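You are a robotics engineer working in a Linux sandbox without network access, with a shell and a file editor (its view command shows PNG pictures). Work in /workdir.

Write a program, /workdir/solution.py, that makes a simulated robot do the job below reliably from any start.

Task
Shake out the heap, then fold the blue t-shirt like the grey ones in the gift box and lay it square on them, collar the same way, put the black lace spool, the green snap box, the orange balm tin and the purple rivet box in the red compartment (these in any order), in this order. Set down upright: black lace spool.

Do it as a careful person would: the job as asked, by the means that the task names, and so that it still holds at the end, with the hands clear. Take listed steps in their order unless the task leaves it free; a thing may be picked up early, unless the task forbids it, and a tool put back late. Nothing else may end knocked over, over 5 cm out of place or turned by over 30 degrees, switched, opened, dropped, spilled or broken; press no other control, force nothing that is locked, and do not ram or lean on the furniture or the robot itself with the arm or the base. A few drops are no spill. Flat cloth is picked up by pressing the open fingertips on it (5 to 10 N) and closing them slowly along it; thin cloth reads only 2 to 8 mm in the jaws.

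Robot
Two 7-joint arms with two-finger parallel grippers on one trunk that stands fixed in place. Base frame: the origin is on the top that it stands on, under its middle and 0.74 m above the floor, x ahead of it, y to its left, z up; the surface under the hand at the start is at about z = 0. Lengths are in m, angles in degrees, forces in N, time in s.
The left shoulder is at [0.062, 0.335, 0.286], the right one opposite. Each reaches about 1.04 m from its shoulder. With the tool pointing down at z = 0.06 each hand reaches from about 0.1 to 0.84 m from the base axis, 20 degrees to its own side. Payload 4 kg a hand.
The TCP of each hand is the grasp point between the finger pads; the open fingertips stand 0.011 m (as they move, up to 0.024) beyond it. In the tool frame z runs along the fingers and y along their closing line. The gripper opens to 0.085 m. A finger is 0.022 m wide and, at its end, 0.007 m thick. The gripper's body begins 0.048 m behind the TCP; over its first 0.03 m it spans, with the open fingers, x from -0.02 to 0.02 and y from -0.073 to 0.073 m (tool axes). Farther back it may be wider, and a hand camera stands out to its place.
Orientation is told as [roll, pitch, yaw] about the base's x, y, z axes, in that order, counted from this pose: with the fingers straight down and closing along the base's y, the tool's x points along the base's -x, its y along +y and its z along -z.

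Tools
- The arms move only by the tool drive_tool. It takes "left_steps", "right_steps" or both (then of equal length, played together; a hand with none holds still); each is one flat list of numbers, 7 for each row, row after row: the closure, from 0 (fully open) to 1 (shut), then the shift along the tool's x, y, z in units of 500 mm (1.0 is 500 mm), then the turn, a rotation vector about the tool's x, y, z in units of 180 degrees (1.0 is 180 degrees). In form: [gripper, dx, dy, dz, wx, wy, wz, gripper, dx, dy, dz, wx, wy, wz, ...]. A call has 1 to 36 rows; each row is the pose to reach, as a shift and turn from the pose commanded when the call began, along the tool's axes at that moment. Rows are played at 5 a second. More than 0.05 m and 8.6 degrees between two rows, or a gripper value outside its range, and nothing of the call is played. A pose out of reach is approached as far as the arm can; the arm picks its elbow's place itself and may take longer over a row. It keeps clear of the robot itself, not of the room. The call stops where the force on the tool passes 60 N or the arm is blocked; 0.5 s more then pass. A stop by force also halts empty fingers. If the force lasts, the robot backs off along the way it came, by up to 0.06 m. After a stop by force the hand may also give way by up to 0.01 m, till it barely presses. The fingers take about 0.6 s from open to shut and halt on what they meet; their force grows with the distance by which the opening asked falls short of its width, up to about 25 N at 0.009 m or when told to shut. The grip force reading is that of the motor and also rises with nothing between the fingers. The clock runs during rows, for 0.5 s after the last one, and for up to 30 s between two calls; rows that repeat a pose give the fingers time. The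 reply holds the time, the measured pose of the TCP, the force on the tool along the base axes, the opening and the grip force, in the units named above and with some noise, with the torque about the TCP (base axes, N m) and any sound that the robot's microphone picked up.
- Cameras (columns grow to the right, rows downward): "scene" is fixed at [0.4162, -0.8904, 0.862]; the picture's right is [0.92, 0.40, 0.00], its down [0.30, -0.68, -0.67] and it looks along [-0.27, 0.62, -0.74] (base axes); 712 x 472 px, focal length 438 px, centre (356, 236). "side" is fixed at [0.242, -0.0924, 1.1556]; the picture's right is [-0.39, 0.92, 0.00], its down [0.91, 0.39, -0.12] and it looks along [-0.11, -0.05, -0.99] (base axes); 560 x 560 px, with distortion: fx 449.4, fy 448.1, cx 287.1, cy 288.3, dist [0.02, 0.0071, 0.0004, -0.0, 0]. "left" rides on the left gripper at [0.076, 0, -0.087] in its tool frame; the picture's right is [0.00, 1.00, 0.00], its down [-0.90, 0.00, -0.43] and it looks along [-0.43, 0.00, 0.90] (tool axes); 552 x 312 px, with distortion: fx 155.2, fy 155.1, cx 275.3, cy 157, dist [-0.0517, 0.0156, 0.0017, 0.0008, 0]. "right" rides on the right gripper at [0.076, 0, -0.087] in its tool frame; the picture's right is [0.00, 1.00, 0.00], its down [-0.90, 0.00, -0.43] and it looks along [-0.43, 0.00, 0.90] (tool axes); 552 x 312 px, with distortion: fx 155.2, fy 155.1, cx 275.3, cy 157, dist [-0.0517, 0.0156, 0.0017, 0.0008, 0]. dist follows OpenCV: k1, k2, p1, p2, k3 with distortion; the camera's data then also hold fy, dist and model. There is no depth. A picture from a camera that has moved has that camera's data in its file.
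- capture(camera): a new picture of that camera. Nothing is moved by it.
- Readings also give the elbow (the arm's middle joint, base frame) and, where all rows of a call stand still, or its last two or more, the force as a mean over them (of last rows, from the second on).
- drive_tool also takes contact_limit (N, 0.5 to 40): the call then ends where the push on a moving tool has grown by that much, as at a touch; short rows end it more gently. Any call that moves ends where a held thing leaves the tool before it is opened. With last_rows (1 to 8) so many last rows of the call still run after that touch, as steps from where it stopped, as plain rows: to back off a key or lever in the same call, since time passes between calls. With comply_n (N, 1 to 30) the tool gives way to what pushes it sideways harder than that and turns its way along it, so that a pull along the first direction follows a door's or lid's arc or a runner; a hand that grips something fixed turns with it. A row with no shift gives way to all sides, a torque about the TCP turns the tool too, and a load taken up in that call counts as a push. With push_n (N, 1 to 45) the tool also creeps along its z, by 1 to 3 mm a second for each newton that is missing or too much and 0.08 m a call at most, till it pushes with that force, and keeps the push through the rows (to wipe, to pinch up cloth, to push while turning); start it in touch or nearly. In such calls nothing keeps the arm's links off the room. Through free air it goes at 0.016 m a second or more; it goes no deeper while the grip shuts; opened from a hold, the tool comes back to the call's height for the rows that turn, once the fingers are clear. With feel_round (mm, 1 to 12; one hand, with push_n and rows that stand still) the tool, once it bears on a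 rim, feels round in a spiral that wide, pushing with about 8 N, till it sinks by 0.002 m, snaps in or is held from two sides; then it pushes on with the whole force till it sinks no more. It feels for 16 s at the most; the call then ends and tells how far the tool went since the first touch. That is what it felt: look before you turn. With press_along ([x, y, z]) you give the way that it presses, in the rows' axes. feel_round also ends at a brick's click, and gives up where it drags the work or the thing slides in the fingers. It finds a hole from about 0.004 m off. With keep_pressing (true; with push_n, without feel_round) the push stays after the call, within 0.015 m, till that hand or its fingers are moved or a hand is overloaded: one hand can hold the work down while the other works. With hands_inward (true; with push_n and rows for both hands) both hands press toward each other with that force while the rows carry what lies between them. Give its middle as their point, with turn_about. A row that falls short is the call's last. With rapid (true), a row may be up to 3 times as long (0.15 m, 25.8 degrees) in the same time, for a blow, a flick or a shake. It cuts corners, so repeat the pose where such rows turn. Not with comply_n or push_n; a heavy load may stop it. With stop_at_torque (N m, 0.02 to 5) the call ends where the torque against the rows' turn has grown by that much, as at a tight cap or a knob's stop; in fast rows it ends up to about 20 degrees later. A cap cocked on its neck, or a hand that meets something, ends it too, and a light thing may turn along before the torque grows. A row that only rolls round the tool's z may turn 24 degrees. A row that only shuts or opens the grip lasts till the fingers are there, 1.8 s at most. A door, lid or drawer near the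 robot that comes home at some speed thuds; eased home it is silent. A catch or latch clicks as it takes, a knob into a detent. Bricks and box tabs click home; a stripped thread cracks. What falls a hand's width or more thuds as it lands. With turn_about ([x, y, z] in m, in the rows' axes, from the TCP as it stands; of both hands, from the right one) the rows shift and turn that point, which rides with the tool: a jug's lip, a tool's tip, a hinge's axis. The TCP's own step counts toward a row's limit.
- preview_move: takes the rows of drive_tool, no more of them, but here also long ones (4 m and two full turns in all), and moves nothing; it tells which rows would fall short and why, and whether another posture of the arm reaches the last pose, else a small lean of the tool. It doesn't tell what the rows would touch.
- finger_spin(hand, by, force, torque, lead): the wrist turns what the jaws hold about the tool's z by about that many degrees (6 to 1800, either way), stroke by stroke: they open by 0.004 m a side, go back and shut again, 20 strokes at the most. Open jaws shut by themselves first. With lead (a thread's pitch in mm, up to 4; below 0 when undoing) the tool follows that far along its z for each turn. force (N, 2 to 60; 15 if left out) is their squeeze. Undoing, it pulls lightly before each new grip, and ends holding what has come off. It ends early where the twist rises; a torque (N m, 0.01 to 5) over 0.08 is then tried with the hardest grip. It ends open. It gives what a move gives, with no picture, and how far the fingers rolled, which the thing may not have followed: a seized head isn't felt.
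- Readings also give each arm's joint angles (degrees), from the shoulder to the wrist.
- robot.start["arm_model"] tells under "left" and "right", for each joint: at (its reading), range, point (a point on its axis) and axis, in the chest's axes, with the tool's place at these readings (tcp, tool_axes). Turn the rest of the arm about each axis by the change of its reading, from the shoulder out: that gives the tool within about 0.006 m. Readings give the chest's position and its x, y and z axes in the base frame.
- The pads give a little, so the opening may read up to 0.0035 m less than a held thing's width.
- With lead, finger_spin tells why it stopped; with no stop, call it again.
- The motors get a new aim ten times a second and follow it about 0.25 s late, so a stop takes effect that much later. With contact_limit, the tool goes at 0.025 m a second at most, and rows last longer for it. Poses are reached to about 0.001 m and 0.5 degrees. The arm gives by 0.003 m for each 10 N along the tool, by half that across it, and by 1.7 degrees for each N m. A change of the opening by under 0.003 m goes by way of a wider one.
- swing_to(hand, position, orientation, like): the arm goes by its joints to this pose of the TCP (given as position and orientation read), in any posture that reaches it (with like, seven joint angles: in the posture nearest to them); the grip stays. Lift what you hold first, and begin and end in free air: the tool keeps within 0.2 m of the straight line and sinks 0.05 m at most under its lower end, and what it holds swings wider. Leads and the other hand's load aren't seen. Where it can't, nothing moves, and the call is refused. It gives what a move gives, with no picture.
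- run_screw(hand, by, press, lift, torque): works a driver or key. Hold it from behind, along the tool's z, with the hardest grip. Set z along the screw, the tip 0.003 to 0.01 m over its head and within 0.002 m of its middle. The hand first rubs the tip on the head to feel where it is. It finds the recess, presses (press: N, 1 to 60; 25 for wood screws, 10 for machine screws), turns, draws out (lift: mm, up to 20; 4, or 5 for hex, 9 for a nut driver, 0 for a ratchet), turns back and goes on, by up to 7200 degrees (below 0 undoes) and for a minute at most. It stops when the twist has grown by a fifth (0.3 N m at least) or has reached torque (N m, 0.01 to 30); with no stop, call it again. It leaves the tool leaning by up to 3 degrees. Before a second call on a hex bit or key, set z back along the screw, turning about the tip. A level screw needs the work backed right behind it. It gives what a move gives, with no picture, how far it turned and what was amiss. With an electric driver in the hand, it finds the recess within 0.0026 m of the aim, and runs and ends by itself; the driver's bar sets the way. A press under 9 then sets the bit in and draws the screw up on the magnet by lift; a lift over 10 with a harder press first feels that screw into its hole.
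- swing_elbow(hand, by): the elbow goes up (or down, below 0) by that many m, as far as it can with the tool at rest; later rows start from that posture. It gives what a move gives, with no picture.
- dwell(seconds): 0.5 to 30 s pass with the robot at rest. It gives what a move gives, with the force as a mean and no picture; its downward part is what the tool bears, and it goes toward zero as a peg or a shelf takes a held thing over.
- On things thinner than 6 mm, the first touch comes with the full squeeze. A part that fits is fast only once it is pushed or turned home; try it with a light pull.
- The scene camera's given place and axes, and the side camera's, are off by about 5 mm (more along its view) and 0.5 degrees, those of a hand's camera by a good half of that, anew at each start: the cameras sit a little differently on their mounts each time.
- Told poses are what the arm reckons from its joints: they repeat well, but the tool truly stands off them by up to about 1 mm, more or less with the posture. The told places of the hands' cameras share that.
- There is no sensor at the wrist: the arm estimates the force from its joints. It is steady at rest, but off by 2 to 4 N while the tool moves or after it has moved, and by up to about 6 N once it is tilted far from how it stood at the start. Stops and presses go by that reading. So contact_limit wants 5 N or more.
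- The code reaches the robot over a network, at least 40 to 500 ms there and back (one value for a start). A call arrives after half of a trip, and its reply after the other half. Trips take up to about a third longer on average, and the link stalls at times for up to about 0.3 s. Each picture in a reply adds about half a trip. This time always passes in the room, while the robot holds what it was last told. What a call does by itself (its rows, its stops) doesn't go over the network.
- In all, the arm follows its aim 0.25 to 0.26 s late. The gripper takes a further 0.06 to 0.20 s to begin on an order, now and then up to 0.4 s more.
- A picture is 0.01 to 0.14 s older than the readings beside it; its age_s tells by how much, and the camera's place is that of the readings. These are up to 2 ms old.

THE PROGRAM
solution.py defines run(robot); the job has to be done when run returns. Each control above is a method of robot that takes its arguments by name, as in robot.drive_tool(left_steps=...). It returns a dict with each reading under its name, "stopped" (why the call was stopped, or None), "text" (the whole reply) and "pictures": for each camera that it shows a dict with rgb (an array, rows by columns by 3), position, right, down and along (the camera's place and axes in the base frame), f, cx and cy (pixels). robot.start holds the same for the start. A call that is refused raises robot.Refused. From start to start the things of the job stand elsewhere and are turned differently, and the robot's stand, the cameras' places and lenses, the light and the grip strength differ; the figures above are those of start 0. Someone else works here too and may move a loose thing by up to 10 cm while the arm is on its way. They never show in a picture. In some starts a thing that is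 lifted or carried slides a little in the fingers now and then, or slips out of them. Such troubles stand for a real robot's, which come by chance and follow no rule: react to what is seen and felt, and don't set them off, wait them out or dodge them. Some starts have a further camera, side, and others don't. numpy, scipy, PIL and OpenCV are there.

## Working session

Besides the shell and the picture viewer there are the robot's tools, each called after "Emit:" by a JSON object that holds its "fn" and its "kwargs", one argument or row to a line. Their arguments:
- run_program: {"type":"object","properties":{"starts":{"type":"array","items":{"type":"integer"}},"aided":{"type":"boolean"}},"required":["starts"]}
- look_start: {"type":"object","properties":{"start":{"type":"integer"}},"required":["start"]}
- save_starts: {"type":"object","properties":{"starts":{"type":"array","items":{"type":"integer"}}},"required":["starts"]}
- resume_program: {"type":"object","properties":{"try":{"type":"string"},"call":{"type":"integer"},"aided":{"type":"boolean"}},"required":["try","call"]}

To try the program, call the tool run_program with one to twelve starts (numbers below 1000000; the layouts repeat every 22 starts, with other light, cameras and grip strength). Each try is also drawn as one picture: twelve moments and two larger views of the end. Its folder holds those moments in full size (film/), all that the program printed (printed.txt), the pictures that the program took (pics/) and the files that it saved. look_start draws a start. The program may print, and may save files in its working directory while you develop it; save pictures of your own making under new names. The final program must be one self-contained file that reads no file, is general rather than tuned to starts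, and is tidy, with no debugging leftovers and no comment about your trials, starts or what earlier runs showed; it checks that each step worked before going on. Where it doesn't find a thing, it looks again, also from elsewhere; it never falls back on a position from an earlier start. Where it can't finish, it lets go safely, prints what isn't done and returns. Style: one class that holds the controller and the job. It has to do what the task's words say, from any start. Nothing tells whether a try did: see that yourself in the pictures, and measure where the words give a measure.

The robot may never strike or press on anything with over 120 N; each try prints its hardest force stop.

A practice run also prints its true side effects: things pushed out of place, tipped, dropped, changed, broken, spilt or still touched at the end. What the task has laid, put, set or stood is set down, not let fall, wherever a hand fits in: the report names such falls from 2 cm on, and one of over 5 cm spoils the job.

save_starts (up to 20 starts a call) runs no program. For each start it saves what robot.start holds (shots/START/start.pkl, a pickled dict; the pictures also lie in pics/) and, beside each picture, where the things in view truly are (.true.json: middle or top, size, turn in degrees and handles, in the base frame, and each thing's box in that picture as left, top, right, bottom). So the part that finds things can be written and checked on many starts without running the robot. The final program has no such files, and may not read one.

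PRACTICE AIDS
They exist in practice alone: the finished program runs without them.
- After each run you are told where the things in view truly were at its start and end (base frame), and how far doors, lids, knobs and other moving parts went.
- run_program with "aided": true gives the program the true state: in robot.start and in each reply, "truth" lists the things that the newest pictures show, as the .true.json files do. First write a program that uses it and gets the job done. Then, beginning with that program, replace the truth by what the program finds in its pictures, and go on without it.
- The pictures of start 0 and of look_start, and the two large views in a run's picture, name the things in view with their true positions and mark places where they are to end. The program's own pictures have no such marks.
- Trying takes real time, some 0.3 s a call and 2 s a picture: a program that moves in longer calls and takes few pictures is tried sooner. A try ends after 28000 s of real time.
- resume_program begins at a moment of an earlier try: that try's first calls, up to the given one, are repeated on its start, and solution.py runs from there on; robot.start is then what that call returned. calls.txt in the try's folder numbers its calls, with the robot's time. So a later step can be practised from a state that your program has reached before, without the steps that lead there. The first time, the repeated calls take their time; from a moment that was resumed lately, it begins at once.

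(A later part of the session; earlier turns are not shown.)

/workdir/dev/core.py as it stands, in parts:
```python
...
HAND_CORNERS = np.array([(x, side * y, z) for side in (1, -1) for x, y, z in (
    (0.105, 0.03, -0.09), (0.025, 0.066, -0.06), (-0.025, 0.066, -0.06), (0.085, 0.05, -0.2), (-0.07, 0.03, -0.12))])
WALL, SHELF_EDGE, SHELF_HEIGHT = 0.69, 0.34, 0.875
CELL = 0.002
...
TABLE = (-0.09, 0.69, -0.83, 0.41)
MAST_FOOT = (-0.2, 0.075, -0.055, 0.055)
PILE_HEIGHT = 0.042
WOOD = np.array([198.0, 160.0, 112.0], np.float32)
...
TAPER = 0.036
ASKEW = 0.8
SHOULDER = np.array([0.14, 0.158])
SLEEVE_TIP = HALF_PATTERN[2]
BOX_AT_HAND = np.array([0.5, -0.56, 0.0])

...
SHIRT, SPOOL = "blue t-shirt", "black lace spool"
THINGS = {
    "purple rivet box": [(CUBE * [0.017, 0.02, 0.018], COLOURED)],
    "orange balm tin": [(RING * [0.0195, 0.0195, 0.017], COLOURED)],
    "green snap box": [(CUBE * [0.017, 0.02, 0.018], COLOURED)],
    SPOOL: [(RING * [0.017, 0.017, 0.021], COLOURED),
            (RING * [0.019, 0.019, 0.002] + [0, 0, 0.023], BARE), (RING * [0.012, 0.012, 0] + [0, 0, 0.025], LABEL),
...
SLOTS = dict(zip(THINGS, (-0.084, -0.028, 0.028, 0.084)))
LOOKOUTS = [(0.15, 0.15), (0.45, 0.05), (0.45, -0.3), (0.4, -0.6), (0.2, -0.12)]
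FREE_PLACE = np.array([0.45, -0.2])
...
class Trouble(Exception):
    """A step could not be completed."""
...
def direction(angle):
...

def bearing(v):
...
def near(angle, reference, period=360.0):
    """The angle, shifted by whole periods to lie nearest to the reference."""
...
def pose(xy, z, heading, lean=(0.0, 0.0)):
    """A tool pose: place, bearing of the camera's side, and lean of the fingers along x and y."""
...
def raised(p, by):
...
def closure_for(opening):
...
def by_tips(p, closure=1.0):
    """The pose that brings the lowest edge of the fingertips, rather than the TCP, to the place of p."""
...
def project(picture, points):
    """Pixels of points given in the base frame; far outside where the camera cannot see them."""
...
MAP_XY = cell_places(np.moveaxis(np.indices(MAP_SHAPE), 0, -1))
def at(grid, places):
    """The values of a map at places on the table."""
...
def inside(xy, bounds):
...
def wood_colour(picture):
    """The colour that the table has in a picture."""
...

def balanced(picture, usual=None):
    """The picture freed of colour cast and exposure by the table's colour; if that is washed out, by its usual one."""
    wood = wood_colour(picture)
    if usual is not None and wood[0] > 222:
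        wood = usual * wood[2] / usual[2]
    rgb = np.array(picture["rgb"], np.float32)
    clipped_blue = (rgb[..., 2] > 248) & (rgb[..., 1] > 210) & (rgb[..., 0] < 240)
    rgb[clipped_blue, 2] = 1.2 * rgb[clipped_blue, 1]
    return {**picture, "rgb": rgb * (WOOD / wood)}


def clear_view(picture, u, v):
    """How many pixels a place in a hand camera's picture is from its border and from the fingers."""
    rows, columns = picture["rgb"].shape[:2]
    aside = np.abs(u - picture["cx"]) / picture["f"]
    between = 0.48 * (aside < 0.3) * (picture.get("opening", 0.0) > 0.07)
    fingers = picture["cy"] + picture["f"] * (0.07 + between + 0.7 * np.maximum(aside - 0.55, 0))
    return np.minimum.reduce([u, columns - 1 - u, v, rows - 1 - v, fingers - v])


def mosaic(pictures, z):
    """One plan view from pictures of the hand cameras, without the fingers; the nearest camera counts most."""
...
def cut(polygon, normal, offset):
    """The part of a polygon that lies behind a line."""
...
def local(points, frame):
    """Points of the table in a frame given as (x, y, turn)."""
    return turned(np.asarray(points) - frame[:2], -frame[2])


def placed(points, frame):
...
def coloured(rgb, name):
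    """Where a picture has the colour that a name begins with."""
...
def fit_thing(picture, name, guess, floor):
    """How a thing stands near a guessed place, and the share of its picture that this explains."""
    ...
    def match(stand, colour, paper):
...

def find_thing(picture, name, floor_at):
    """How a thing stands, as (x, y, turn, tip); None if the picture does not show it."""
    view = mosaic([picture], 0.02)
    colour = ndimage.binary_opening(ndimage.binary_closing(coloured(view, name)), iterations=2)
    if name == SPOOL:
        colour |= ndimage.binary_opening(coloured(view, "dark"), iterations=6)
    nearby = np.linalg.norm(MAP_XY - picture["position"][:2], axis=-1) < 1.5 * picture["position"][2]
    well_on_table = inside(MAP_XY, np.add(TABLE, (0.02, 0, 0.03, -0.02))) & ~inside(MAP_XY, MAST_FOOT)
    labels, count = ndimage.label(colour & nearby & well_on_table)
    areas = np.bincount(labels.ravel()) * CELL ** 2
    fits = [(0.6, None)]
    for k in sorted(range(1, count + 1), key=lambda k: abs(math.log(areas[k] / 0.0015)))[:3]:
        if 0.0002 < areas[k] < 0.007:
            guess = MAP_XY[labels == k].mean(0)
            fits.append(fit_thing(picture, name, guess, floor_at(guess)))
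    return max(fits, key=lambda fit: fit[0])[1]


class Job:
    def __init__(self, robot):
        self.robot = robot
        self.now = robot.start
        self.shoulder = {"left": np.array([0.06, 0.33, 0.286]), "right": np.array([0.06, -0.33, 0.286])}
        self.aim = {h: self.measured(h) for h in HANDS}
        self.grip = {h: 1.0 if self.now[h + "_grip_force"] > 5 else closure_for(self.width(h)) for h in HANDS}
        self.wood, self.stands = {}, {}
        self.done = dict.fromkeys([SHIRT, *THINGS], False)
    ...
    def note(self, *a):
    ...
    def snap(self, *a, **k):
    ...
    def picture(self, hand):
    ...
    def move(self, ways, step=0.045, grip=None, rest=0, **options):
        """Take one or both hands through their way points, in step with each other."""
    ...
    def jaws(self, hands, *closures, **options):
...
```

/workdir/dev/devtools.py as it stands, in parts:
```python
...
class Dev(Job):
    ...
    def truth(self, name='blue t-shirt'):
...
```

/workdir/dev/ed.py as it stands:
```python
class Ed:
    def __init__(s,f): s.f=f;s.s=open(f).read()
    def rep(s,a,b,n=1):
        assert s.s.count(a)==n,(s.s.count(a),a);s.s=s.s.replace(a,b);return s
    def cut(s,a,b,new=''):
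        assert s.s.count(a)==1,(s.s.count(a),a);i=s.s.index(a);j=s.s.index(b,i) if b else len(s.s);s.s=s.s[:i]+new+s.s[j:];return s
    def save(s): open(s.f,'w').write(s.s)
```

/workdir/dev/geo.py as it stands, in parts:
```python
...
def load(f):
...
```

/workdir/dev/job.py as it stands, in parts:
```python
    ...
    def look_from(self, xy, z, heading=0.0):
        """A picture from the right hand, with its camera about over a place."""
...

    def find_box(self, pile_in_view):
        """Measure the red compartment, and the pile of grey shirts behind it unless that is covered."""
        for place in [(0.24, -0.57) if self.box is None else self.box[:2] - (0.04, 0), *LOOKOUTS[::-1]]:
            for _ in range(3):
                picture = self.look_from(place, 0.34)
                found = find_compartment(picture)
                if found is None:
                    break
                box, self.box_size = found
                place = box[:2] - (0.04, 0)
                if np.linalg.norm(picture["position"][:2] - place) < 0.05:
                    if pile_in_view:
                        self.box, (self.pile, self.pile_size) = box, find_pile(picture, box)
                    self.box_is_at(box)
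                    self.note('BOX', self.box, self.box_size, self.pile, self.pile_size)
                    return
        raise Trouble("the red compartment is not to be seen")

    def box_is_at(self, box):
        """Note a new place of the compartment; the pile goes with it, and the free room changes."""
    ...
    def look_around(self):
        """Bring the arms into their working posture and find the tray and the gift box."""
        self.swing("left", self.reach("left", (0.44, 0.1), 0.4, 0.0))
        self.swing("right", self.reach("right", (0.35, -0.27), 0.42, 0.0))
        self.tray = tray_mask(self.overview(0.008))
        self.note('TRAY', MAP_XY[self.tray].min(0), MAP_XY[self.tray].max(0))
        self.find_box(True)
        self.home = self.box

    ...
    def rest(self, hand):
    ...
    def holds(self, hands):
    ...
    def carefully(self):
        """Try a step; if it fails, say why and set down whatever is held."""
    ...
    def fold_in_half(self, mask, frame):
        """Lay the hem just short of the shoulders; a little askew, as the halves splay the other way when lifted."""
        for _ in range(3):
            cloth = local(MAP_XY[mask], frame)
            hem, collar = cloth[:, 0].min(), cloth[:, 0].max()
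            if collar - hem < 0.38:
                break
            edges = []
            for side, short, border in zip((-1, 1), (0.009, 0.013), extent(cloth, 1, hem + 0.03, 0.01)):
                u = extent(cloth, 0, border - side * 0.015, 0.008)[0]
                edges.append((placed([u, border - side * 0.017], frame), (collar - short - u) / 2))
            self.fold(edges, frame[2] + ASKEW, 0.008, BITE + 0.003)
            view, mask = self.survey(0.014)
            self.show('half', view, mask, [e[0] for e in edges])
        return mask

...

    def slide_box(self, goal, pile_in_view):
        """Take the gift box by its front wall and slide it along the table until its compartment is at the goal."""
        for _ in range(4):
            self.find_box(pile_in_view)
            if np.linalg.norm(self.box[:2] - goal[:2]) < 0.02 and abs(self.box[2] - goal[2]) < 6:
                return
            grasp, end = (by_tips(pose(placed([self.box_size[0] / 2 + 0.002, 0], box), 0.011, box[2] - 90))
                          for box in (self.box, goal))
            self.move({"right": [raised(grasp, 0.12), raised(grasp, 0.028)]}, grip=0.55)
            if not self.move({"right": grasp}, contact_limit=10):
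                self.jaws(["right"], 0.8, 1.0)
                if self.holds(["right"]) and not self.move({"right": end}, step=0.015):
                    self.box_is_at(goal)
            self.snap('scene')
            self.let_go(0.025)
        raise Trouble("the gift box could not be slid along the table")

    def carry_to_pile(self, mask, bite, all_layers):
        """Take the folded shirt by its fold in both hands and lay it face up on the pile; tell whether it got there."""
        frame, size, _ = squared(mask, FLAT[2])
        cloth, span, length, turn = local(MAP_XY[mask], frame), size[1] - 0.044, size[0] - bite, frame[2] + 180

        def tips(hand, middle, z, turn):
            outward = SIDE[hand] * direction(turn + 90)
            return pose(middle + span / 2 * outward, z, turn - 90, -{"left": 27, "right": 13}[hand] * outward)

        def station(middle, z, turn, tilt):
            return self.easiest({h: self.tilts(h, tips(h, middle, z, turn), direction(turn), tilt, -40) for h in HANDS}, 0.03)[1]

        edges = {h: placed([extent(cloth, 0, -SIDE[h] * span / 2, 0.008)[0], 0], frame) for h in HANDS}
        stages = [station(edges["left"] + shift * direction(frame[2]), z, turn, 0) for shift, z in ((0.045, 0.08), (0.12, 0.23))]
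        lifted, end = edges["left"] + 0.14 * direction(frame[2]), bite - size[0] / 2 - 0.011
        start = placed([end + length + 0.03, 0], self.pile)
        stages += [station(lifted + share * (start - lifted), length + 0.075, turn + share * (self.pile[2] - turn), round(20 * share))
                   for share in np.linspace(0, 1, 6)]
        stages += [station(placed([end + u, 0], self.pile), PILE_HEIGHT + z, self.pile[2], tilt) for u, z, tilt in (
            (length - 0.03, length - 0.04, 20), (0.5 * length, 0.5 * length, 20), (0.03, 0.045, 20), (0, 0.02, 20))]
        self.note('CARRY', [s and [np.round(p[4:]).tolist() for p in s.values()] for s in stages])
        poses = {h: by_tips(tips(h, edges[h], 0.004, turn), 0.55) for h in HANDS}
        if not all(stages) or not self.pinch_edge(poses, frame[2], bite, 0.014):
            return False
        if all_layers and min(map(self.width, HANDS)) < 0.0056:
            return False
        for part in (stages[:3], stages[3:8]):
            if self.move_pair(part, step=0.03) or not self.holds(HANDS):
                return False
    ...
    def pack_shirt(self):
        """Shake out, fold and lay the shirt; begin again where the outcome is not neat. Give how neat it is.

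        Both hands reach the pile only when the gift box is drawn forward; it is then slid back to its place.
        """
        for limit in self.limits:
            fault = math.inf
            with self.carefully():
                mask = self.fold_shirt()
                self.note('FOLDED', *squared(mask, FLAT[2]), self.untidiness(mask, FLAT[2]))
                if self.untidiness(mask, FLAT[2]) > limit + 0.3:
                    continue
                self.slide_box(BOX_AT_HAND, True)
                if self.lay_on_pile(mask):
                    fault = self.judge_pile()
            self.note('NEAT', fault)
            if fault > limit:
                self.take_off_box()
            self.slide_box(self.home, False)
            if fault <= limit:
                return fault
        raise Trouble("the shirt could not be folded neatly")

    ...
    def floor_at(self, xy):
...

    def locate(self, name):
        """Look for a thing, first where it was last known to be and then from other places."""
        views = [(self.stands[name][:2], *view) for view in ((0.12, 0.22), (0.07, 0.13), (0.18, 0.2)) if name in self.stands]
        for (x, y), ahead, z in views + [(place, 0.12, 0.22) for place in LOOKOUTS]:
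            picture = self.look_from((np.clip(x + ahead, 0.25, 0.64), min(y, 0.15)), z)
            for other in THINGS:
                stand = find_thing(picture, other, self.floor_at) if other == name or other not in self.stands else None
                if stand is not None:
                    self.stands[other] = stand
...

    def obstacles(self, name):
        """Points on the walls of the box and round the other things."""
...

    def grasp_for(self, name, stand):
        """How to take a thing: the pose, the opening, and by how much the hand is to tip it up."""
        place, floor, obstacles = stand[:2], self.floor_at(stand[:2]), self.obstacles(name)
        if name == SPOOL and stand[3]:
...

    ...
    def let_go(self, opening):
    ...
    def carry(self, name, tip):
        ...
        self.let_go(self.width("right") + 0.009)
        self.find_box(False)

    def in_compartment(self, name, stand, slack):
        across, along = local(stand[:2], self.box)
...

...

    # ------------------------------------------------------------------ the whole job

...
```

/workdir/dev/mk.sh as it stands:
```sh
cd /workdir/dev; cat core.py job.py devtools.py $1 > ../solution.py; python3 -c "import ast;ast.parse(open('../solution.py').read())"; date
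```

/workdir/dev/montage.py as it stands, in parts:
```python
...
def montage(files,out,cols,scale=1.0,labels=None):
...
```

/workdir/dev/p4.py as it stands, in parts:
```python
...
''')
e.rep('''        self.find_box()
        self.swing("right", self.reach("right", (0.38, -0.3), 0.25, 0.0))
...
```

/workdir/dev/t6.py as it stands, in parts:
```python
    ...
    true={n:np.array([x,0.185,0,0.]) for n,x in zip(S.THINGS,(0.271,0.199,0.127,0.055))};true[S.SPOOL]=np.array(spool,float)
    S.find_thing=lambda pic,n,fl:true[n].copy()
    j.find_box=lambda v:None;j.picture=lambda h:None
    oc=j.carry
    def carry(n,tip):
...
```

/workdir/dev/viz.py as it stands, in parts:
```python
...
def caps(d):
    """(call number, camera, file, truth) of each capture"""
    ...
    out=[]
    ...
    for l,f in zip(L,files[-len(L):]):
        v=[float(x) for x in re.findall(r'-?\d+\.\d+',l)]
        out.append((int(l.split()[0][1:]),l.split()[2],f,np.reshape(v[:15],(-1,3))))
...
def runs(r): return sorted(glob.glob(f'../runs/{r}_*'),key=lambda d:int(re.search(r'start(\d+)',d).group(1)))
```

```bash
cd /workdir/dev; cp core.py core_013.py; cp job.py job_013.py; cat > p.py <<'E'
from ed import Ed
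e=Ed('core.py')
e.cut('def balanced(picture','def clear_view','''def balanced(picture, usual):
    """The picture freed of colour cast by the table's usual colour, and of exposure; clipped colours are restored."""
    wood = usual * wood_colour(picture)[2] / usual[2]
    rgb = np.array(picture["rgb"], np.float32)
    red, green, blue = np.moveaxis(rgb, -1, 0)
    clipped_blue = (blue > 248) & (green > 210) & (red < 240)
    clipped_red = (red > 0.95 * np.percentile(red, 99)) & (blue < 0.8 * red)
    blue[clipped_blue] = 1.2 * green[clipped_blue]
    red[clipped_red] = np.maximum(red[clipped_red], wood[0])
    return {**picture, "rgb": rgb * (WOOD / wood)}


''')
e.rep('''    (0.105, 0.03, -0.09), (0.025, 0.066, -0.06), (-0.025, 0.066, -0.06), (0.085, 0.05, -0.2), (-0.07, 0.03, -0.12))])''',
'''    (0.105, 0.03, -0.09), (0.025, 0.066, -0.06), (-0.025, 0.066, -0.06), (0.085, 0.05, -0.2), (-0.07, 0.03, -0.12),
    (0.011, 0.026, 0.024), (-0.011, 0.026, 0.024))])''')
e.save()
E
python3 p.py; cat > t49.py <<'E'
import sys,time,pickle
from viz import *
from multiprocessing import Pool
def one(d):
    cs={c[0]:c for c in caps(d)};usual=C.wood_colour(load([c for c in cs.values() if c[1]=='right'][0][2]));out=[];n=0;box=None
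    for l in open(d+'/log.txt'):
        m=re.match(r'#(\d+) cap right',l)
        if m: n=int(m.group(1))
        m=re.match(r'(LOCATE|CLOSE) (\w+ \w+ \w+) (.*)',l)
        if m:
            old=eval(m.group(3));name=m.group(2)
            if not re.search(sys.argv[2],name): continue
            p=load(cs[n][2]);p['opening']=0.08
            new=C.find_thing(C.balanced(p,usual),name,lambda xy:0.0 if xy[0]>0.38 else 0.004)
            out.append((d[8:11],d[-2:],n,m.group(1)[0],name[:6],old,new))
    return out
with Pool(2) as P: R=sum(P.map(one,sum((runs(r) for r in sys.argv[1].split(',')),[])),[])
print(len(R),'old None',sum(r[5] is None for r in R),'new None',sum(r[6] is None for r in R))
f=lambda s:None if s is None else np.round([s[0],s[1],s[3]],3).tolist()
for r in R:
    o,n=r[5:]
    if (o is None)!=(n is None) or o is not None and (np.linalg.norm(n[:2]-o[:2])>0.004 or n[3]!=o[3]): print(*r[:5],f(o),f(n))
print('none:',*[f'{r[1]}/{r[2]}{r[3]}{r[4][0]}' for r in R if r[6] is None])
E
time python3 t49.py 010,011,013 .
```

```text
645 old None 81 new None 68
010 36 440 L black  [0.287, -0.541, 90.0] [0.232, -0.501, 0.0]
010 36 446 L black  [0.375, -0.839, 90.0] None
010 37 240 L orange None [0.309, -0.635, 0.0]
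010 39 282 L black  [0.39, -0.845, 90.0] None
010 42 433 L orange None [0.299, -0.632, 0.0]
010 45 246 L black  None [0.325, -0.497, 0.0]
010 45 263 L black  None [0.324, -0.497, 0.0]
011 49 207 L green  [0.337, -0.181, 0.0] [0.335, -0.175, 0.0]
011 53 339 L orange None [0.321, -0.569, 0.0]
011 53 343 L green  None [0.309, -0.514, 0.0]
013 61 261 L orange None [0.304, -0.617, 0.0]
013 61 263 L orange None [0.305, -0.618, 0.0]
013 63 316 L orange None [0.261, -0.586, 0.0]
013 63 318 L orange None [0.263, -0.586, 0.0]
013 64 302 L black  [0.23, -0.552, 0.0] None
013 67 245 L orange None [0.313, -0.614, 0.0]
013 67 247 L orange None [0.314, -0.614, 0.0]
013 67 293 L orange None [0.313, -0.619, 0.0]
013 67 295 L orange None [0.314, -0.618, 0.0]
013 67 297 L orange None [0.314, -0.618, 0.0]
013 67 306 L orange None [0.313, -0.618, 0.0]
none: 36/438Lb 36/442Cb 36/444Lb 36/446Lb 36/450Cb 38/461Lb 38/463Lb 38/473Lb 38/475Lb 39/280Lb 39/282Lb 39/286Cb 42/425Lb 42/427Lb 43/245Lb 43/247Lb 45/242Lb 45/244Lb 45/249Lb 45/251Lb 45/253Lb 45/265Lb 46/280Lb 46/282Lb 49/209Cg 49/213Cg 49/215Lg 49/217Lg 49/219Lg 49/263Lb 49/265Lb 56/423Lb 56/425Lb 56/435Lb 56/437Lb 57/216Cb 59/445Lb 59/447Lb 61/253Lb 61/255Lb 61/269Lb 61/271Lb 63/308Lb 63/310Lb 63/324Lb 63/326Lb 64/300Lb 64/302Lb 66/262Lb 66/264Lb 66/268Cb 66/272Cb 66/276Cb 66/280Cb 66/284Cb 66/299Cb 66/303Cb 66/307Cb 66/311Cb 66/315Cb 66/319Cb 66/323Cb 67/285Lb 67/287Lb 67/300Lo 67/302Lo 67/304Lo 67/311Lo
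real	3m27.297s
user	5m55.175s
sys	0m37.738s
```

```bash
cd /workdir/dev; cat > t50.py <<'E'
import sys
from viz import *
L=[];N=[]
for a in sys.argv[1:]:
    r,s,ns=a.split(':');d=f'../runs/{r}_start{s}';cs={c[0]:c for c in caps(d)};usual=C.wood_colour(load([c for c in cs.values() if c[1]=='right'][0][2]))
    T=eval([l for l in open(d+'/log.txt') if l.startswith('TRUTH')][-1][6:]);c=[t for t in T if 'spool' in t['name']][0]['centre']
    for n in ns.split(','):
        p=load(cs[int(n)][2]);p['opening']=0.08;p=C.balanced(p,usual);u,v=C.project(p,c).astype(int)
        pa=np.ascontiguousarray(p['rgb'][v-30:v+30,u-30:u+30]);big=cv2.resize(pa,None,fx=3,fy=3,interpolation=cv2.INTER_LINEAR)
        m=np.zeros(big.shape,np.uint8);m[C.coloured(big,'dark')]=(90,90,90);m[C.coloured(big,'black')]=(255,0,0);m[C.coloured(big,'white')]=(255,255,255)
        L.append(np.vstack([(255*(np.clip(big,0,255)/255)**0.7).astype(np.uint8)[...,::-1],m]));fit=C.fit_thing(p,C.SPOOL,np.array(c[:2]),0.004);N.append(f'{s} {n} {fit[0]:.2f} {fit[1][3]:.0f}')
montage(L,'m1.png',9,1.0,N)
E
python3 t50.py 010:38:461,463,465 010:43:245,247,249 010:45:242,244,246 011:46:280,282,284 011:56:423,425,427 013:61:253,255,257 013:63:308,310,312 013:64:300,302 013:66:262,264,266 013:67:285
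```

```text
(no output)
```

View /workdir/dev/m1.png

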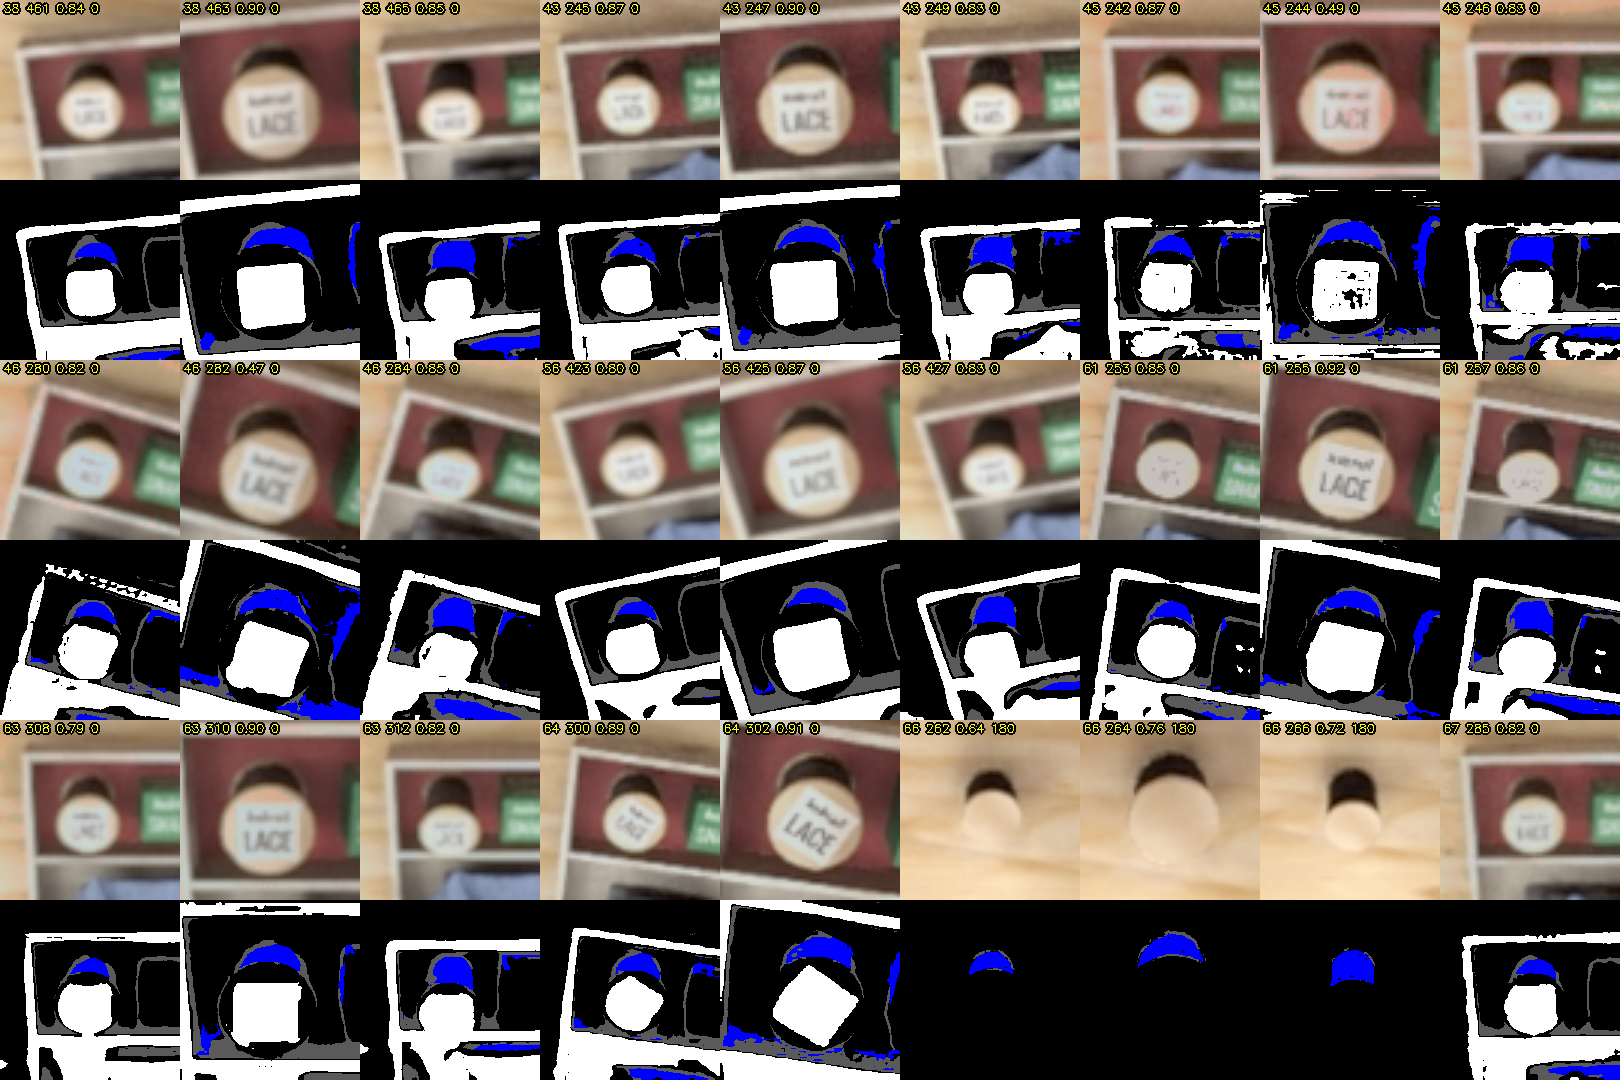

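```bash
cd /workdir/dev; cat > p.py <<'E'
from ed import Ed
e=Ed('core.py')
e.rep('ASKEW = 0.8\n','')
e.rep('BOX_AT_HAND =','SETTLING = np.array([0.011, 0.005, 1.5])\nBOX_AT_HAND =')
e.cut('def find_thing(','class Job','''def find_thing(picture, name, floor_at, last_seen=None):
    """How a thing stands, as (x, y, turn, tip); None if the picture does not show it."""
    view = mosaic([picture], 0.02)
    colour = ndimage.binary_opening(ndimage.binary_closing(coloured(view, name)), iterations=2)
    if name == SPOOL:
        colour |= ndimage.binary_opening(coloured(view, "dark"), iterations=6)
    searched = inside(MAP_XY, np.add(TABLE, (0.02, 0, 0.03, -0.02))) & ~inside(MAP_XY, MAST_FOOT) & view.any(-1)
    searched &= np.linalg.norm(MAP_XY - picture["position"][:2], axis=-1) < 1.5 * picture["position"][2]
    labels, count = ndimage.label(colour & searched)
    areas = np.bincount(labels.ravel()) * CELL ** 2
    likely = sorted(range(1, count + 1), key=lambda k: abs(math.log(areas[k] / 0.0015)))[:3]
    guesses = [MAP_XY[labels == k].mean(0) for k in likely if 0.0002 < areas[k] < 0.007]
    if last_seen is not None and at(searched, last_seen[:2]):
        guesses.append(last_seen[:2])
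    fits = [fit_thing(picture, name, guess, floor_at(guess)) for guess in guesses]
    return max([(0.6, None), *fits], key=lambda fit: fit[0])[1]


''')
e.save()
e=Ed('job.py')
e.rep('Lay the hem just short of the shoulders; a little askew, as the halves splay the other way when lifted.','Lay the hem just short of the shoulders.')
e.rep('frame[2] + ASKEW','frame[2]')
e.rep('''        lifted, end = edges["left"] + 0.14 * direction(frame[2]), bite - size[0] / 2 - 0.011
        start = placed([end + length + 0.03, 0], self.pile)
        stages += [station(lifted + share * (start - lifted), length + 0.075, turn + share * (self.pile[2] - turn), round(20 * share))
                   for share in np.linspace(0, 1, 6)]
        stages += [station(placed([end + u, 0], self.pile), PILE_HEIGHT + z, self.pile[2], tilt) for u, z, tilt in (
            (length - 0.03, length - 0.04, 20), (0.5 * length, 0.5 * length, 20), (0.03, 0.045, 20), (0, 0.02, 20))]
''','''        lifted, end, aim = edges["left"] + 0.14 * direction(frame[2]), bite - size[0] / 2, self.pile - SETTLING
        start = placed([end + length + 0.03, 0], aim)
        stages += [station(lifted + share * (start - lifted), length + 0.075, turn + share * (aim[2] - turn), round(20 * share))
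                   for share in np.linspace(0, 1, 6)]
        stages += [station(placed([end + u, 0], aim), PILE_HEIGHT + z, aim[2], 20)
                   for u, z in ((length - 0.03, length - 0.04), (0.5 * length, 0.5 * length), (0.03, 0.045), (0, 0.02))]
''')
e.cut('    def locate(self, name):','    def obstacles','''    def spot(self, picture, name):
        """Note how a thing stands, if the picture shows it; tell whether it does."""
        stand = find_thing(picture, name, self.floor_at, self.stands.get(name))
        self.note('SPOT', name, stand)
        if stand is not None:
            self.stands[name] = stand
        return stand is not None

    def locate(self, name):
        """Look for a thing, first where it was last known to be and then from other places."""
        views = [(self.stands[name][:2], *view) for view in ((0.14, 0.22), (0.08, 0.13), (0.19, 0.2)) if name in self.stands]
        for (x, y), ahead, z in views + [(place, 0.12, 0.22) for place in LOOKOUTS]:
            picture = self.look_from((np.clip(x + ahead, 0.25, 0.64), min(y, 0.15)), z)
            for other in THINGS.keys() - self.stands.keys() - {name}:
                self.spot(picture, other)
            if self.spot(picture, name):
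                return
        raise Trouble(f"the {name} is not to be seen")

''')
e.save()
E
python3 p.py; sed -n '/def take(/,/def let_go/p' job.py | head -20
```

```text
    def take(self, name):
        """Grip a thing, looking once more from close by; give by how much it is to be tipped, or None at a miss."""
        stand = self.stands[name]
        if name == SPOOL and stand[3] == 90 and at(self.room, stand[:2]) > 0.05:
            end_on = stand[:2] + 0.13 * direction(near(stand[2], bearing(FREE_PLACE + (0.05, 0) - stand[:2]), 180))
            seen = find_thing(self.look_from(end_on + (0.03, 0), 0.1), name, self.floor_at)
            stand = stand if seen is None else seen
        for _ in range(4):
            self.move({"right": raised(self.grasp_for(name, stand)[0], 0.07)}, grip=0.1)
            before, stand = stand, find_thing(self.picture("right"), name, self.floor_at)
            self.note('CLOSE', name, stand)
            if stand is None:
                return None
            stand[2] = near(stand[2], before[2], 180)
            self.stands[name] = stand
            if np.linalg.norm(stand[:2] - before[:2]) < 0.007 and stand[3] == before[3]:
                break
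        grasp, opening, tip = self.grasp_for(name, stand)
        self.move({"right": raised(grasp, 0.045)}, grip=closure_for(opening))
        self.move({"right": grasp}, contact_limit=8)
```

```bash
cd /workdir/dev; cat > p.py <<'E'
from ed import Ed
e=Ed('job.py')
e.rep('''    def grasp_for(self, name, stand):
        """How to take a thing: the pose, the opening, and by how much the hand is to tip it up."""
''','''    def grasp_for(self, name):
        """How to take a thing: the pose, the opening, and by how much the hand is to tip it up."""
        stand = self.stands[name]
''')
e.cut('    def take(self, name):','        self.move({"right": raised(grasp, 0.045)}','''    def look_closely(self, name):
        """Look at a thing from close by until it is seen twice alike; tell whether it is still there.

        The top of a lying spool and the body of an upturned one show only from aside.
        """
        stand = self.stands[name]
        if name == SPOOL and stand[3] == 90 and at(self.room, stand[:2]) > 0.05:
            end_on = stand[:2] + 0.13 * direction(near(stand[2], bearing(FREE_PLACE + (0.05, 0) - stand[:2]), 180))
            self.spot(self.look_from(end_on + (0.03, 0), 0.1), name)
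        for _ in range(4):
            before, (grasp, _, tip) = self.stands[name], self.grasp_for(name)
            aside = 0.08 if tip and before[3] == 180 else 0.0
            self.move({"right": grasp + pose(-aside * direction(grasp[3]), 0.07, 0)}, grip=0.1)
            if not self.spot(self.picture("right"), name):
                return False
            stand = self.stands[name]
            stand[2] = near(stand[2], before[2], 180)
            if np.linalg.norm(stand[:2] - before[:2]) < 0.007 and stand[3] == before[3]:
                break
        return True

    def take(self, name):
        """Grip a thing; give by how much it is to be tipped, or None at a miss."""
        grasp, opening, tip = self.grasp_for(name)
''')
e.cut('    def in_compartment(','    # ------------------------------------------------------------------ the whole job','''    def in_compartment(self, name, slack):
        stand = self.stands[name]
        across, along = local(stand[:2], self.box)
        return abs(across) < 0.022 and abs(along) < 0.11 and abs(along - SLOTS[name]) < slack and not (name == SPOOL and stand[3])

    def stow(self, name, slack):
        """Put a thing in the red compartment, within this slack of its slot, and see that it is there."""
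        for _ in range(8):
            self.locate(name)
            if self.in_compartment(name, slack) or self.look_closely(name):
                if self.in_compartment(name, slack):
                    return
                tip = self.take(name)
                if tip is not None:
                    self.carry(name, tip)
        self.locate(name)
        if not self.in_compartment(name, math.inf):
            raise Trouble(f"the {name} could not be put in the compartment")

    def pack_things(self):
        """Put all things in the compartment, then see that each still stands there and that the box is in its place."""
        self.move({"left": self.rest("left") + pose((0.08, 0), 0, 0)})
        for slack in (0.012, math.inf):
            for name in THINGS:
                self.done[name] = False
                with self.carefully():
                    self.stow(name, slack)
                    self.done[name] = True
            with self.carefully():
                self.slide_box(self.home, opening=0.018)

''')
e.cut('    def slide_box(','    def carry_to_pile','''    def slide_box(self, goal, pile_in_view=False, opening=0.036):
        """Take the gift box by its front wall and slide it along the table until its compartment is at the goal."""
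        for _ in range(4):
            self.find_box(pile_in_view)
            if np.linalg.norm(self.box[:2] - goal[:2]) < 0.02 and abs(self.box[2] - goal[2]) < 6:
                return
            grasp, end = (by_tips(pose(placed([self.box_size[0] / 2 + 0.002, 0], box), 0.013, box[2] - 90))
                          for box in (self.box, goal))
            self.move({"right": [raised(grasp, 0.12), raised(grasp, 0.035)]}, grip=closure_for(opening))
            if not self.move({"right": grasp}, contact_limit=10):
                self.jaws(["right"], 0.85, 1.0)
                if self.holds(["right"]) and not self.move({"right": end}, step=0.015):
                    self.box_is_at(goal)
            self.snap('scene')
            self.let_go(min(opening, 0.025))
        raise Trouble("the gift box could not be slid along the table")

''')
e.rep('self.slide_box(BOX_AT_HAND, True)','self.slide_box(BOX_AT_HAND, pile_in_view=True)').rep('self.slide_box(self.home, False)','self.slide_box(self.home)')
e.rep('def find_box(self, pile_in_view):','def find_box(self, pile_in_view=False):').rep('self.find_box(False)','self.find_box()').rep('self.find_box(True)','self.find_box(pile_in_view=True)')
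e.save()
E
python3 p.py; cat > e11.py <<'E'

def run(robot):
    import traceback
    j=Dev(robot)
    try:
        j.look_around()
        k=int(abs(robot.start['left_position'][0])*1e4)%3;j.note('VARIANT',k)
        j.move({"left": j.rest("left") + pose((0.08, 0), 0, 0)})
        if k==0:
            # turn the spool upside-down on the free place by pretending that it is so
            j.locate(SPOOL);j.look_closely(SPOOL);j.stands[SPOOL][3]=180
            for _ in range(3):
                g=j.grasp_for(SPOOL)[0];j.move({'right':raised(g,0.08)},grip=0.1)
                t=j.take(SPOOL)
                if t is None: break
                j.carry(SPOOL,t)
            j.note('NOW',j.truth(SPOOL))
            j.stow(SPOOL,0.012)
        j.pack_things()
        j.note('PUSH')
        j.slide_box(j.home+(-0.03,0.02,7),opening=0.018)
        j.pack_things()
    except Exception: j.note('ERROR',traceback.format_exc())
    j.look_from(j.box[:2]-(0.08,0),0.25); j.note('DONE',j.done); j.note('TRUTH',j.now.get('truth'))
E
sh mk.sh e11.py; sed -i 's/S.find_thing=lambda pic,n,fl:/S.find_thing=lambda pic,n,fl,ls:/; s/j.find_box=lambda v:None/j.home=j.box;j.find_box=lambda v=0:None/' t6.py;  python3 t6.py i 4 2>&1 | grep -vE 'carry' | cut -c1-150 | tail -14
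python3 - <<'E'
from viz import *
num=lambda s:[float(x) for x in re.findall(r'-?\d+\.\d+',s)]
for r in ('008','009','010','011','013'):
  o=[]
  for d in runs(r):
    B=[num(l)[:3] for l in open(d+'/log.txt') if l.startswith('BOX')]
    if len(B)>1: o.append(round(1000*np.linalg.norm(np.subtract(B[0],B[1])[:2])))
  print(r,o)
E
```

```text
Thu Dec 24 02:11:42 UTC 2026
[ 0.27 -0.53 14.  ] [0.055, 0.185, 0, 0]
  time 96.40000000000002
[ 0.31 -0.58  3.  ] [0.45, -0.1, 30, 90]
  time 118.59999999999984
[ 0.28 -0.57 -6.  ] [0.4, -0.3, 170, 90]
  time 114.99999999999963
[ 0.32 -0.54 12.  ] [0.35, 0.05, -100, 90]
  time 98.59999999999974
[ 0.31 -0.58  6.  ] [0.45, -0.2, 0, 180]
  time 134.00000000000034
[  0.31  -0.6  -14.  ] [0.3, -0.58, 80, 90]
  time 111.60000000000093
008 []
009 [2, 1, 0, 1, 1, 1, 0, 1, 1, 1, 0]
010 [1, 1, 0, 0, 1, 1, 1, 1, 1, 0, 1, 2]
011 [1, 1, 1, 1, 0, 0, 2, 1, 1, 1, 1]
013 [0, 1, 0, 1, 1, 0, 1, 1, 0, 0, 0, 0]
```

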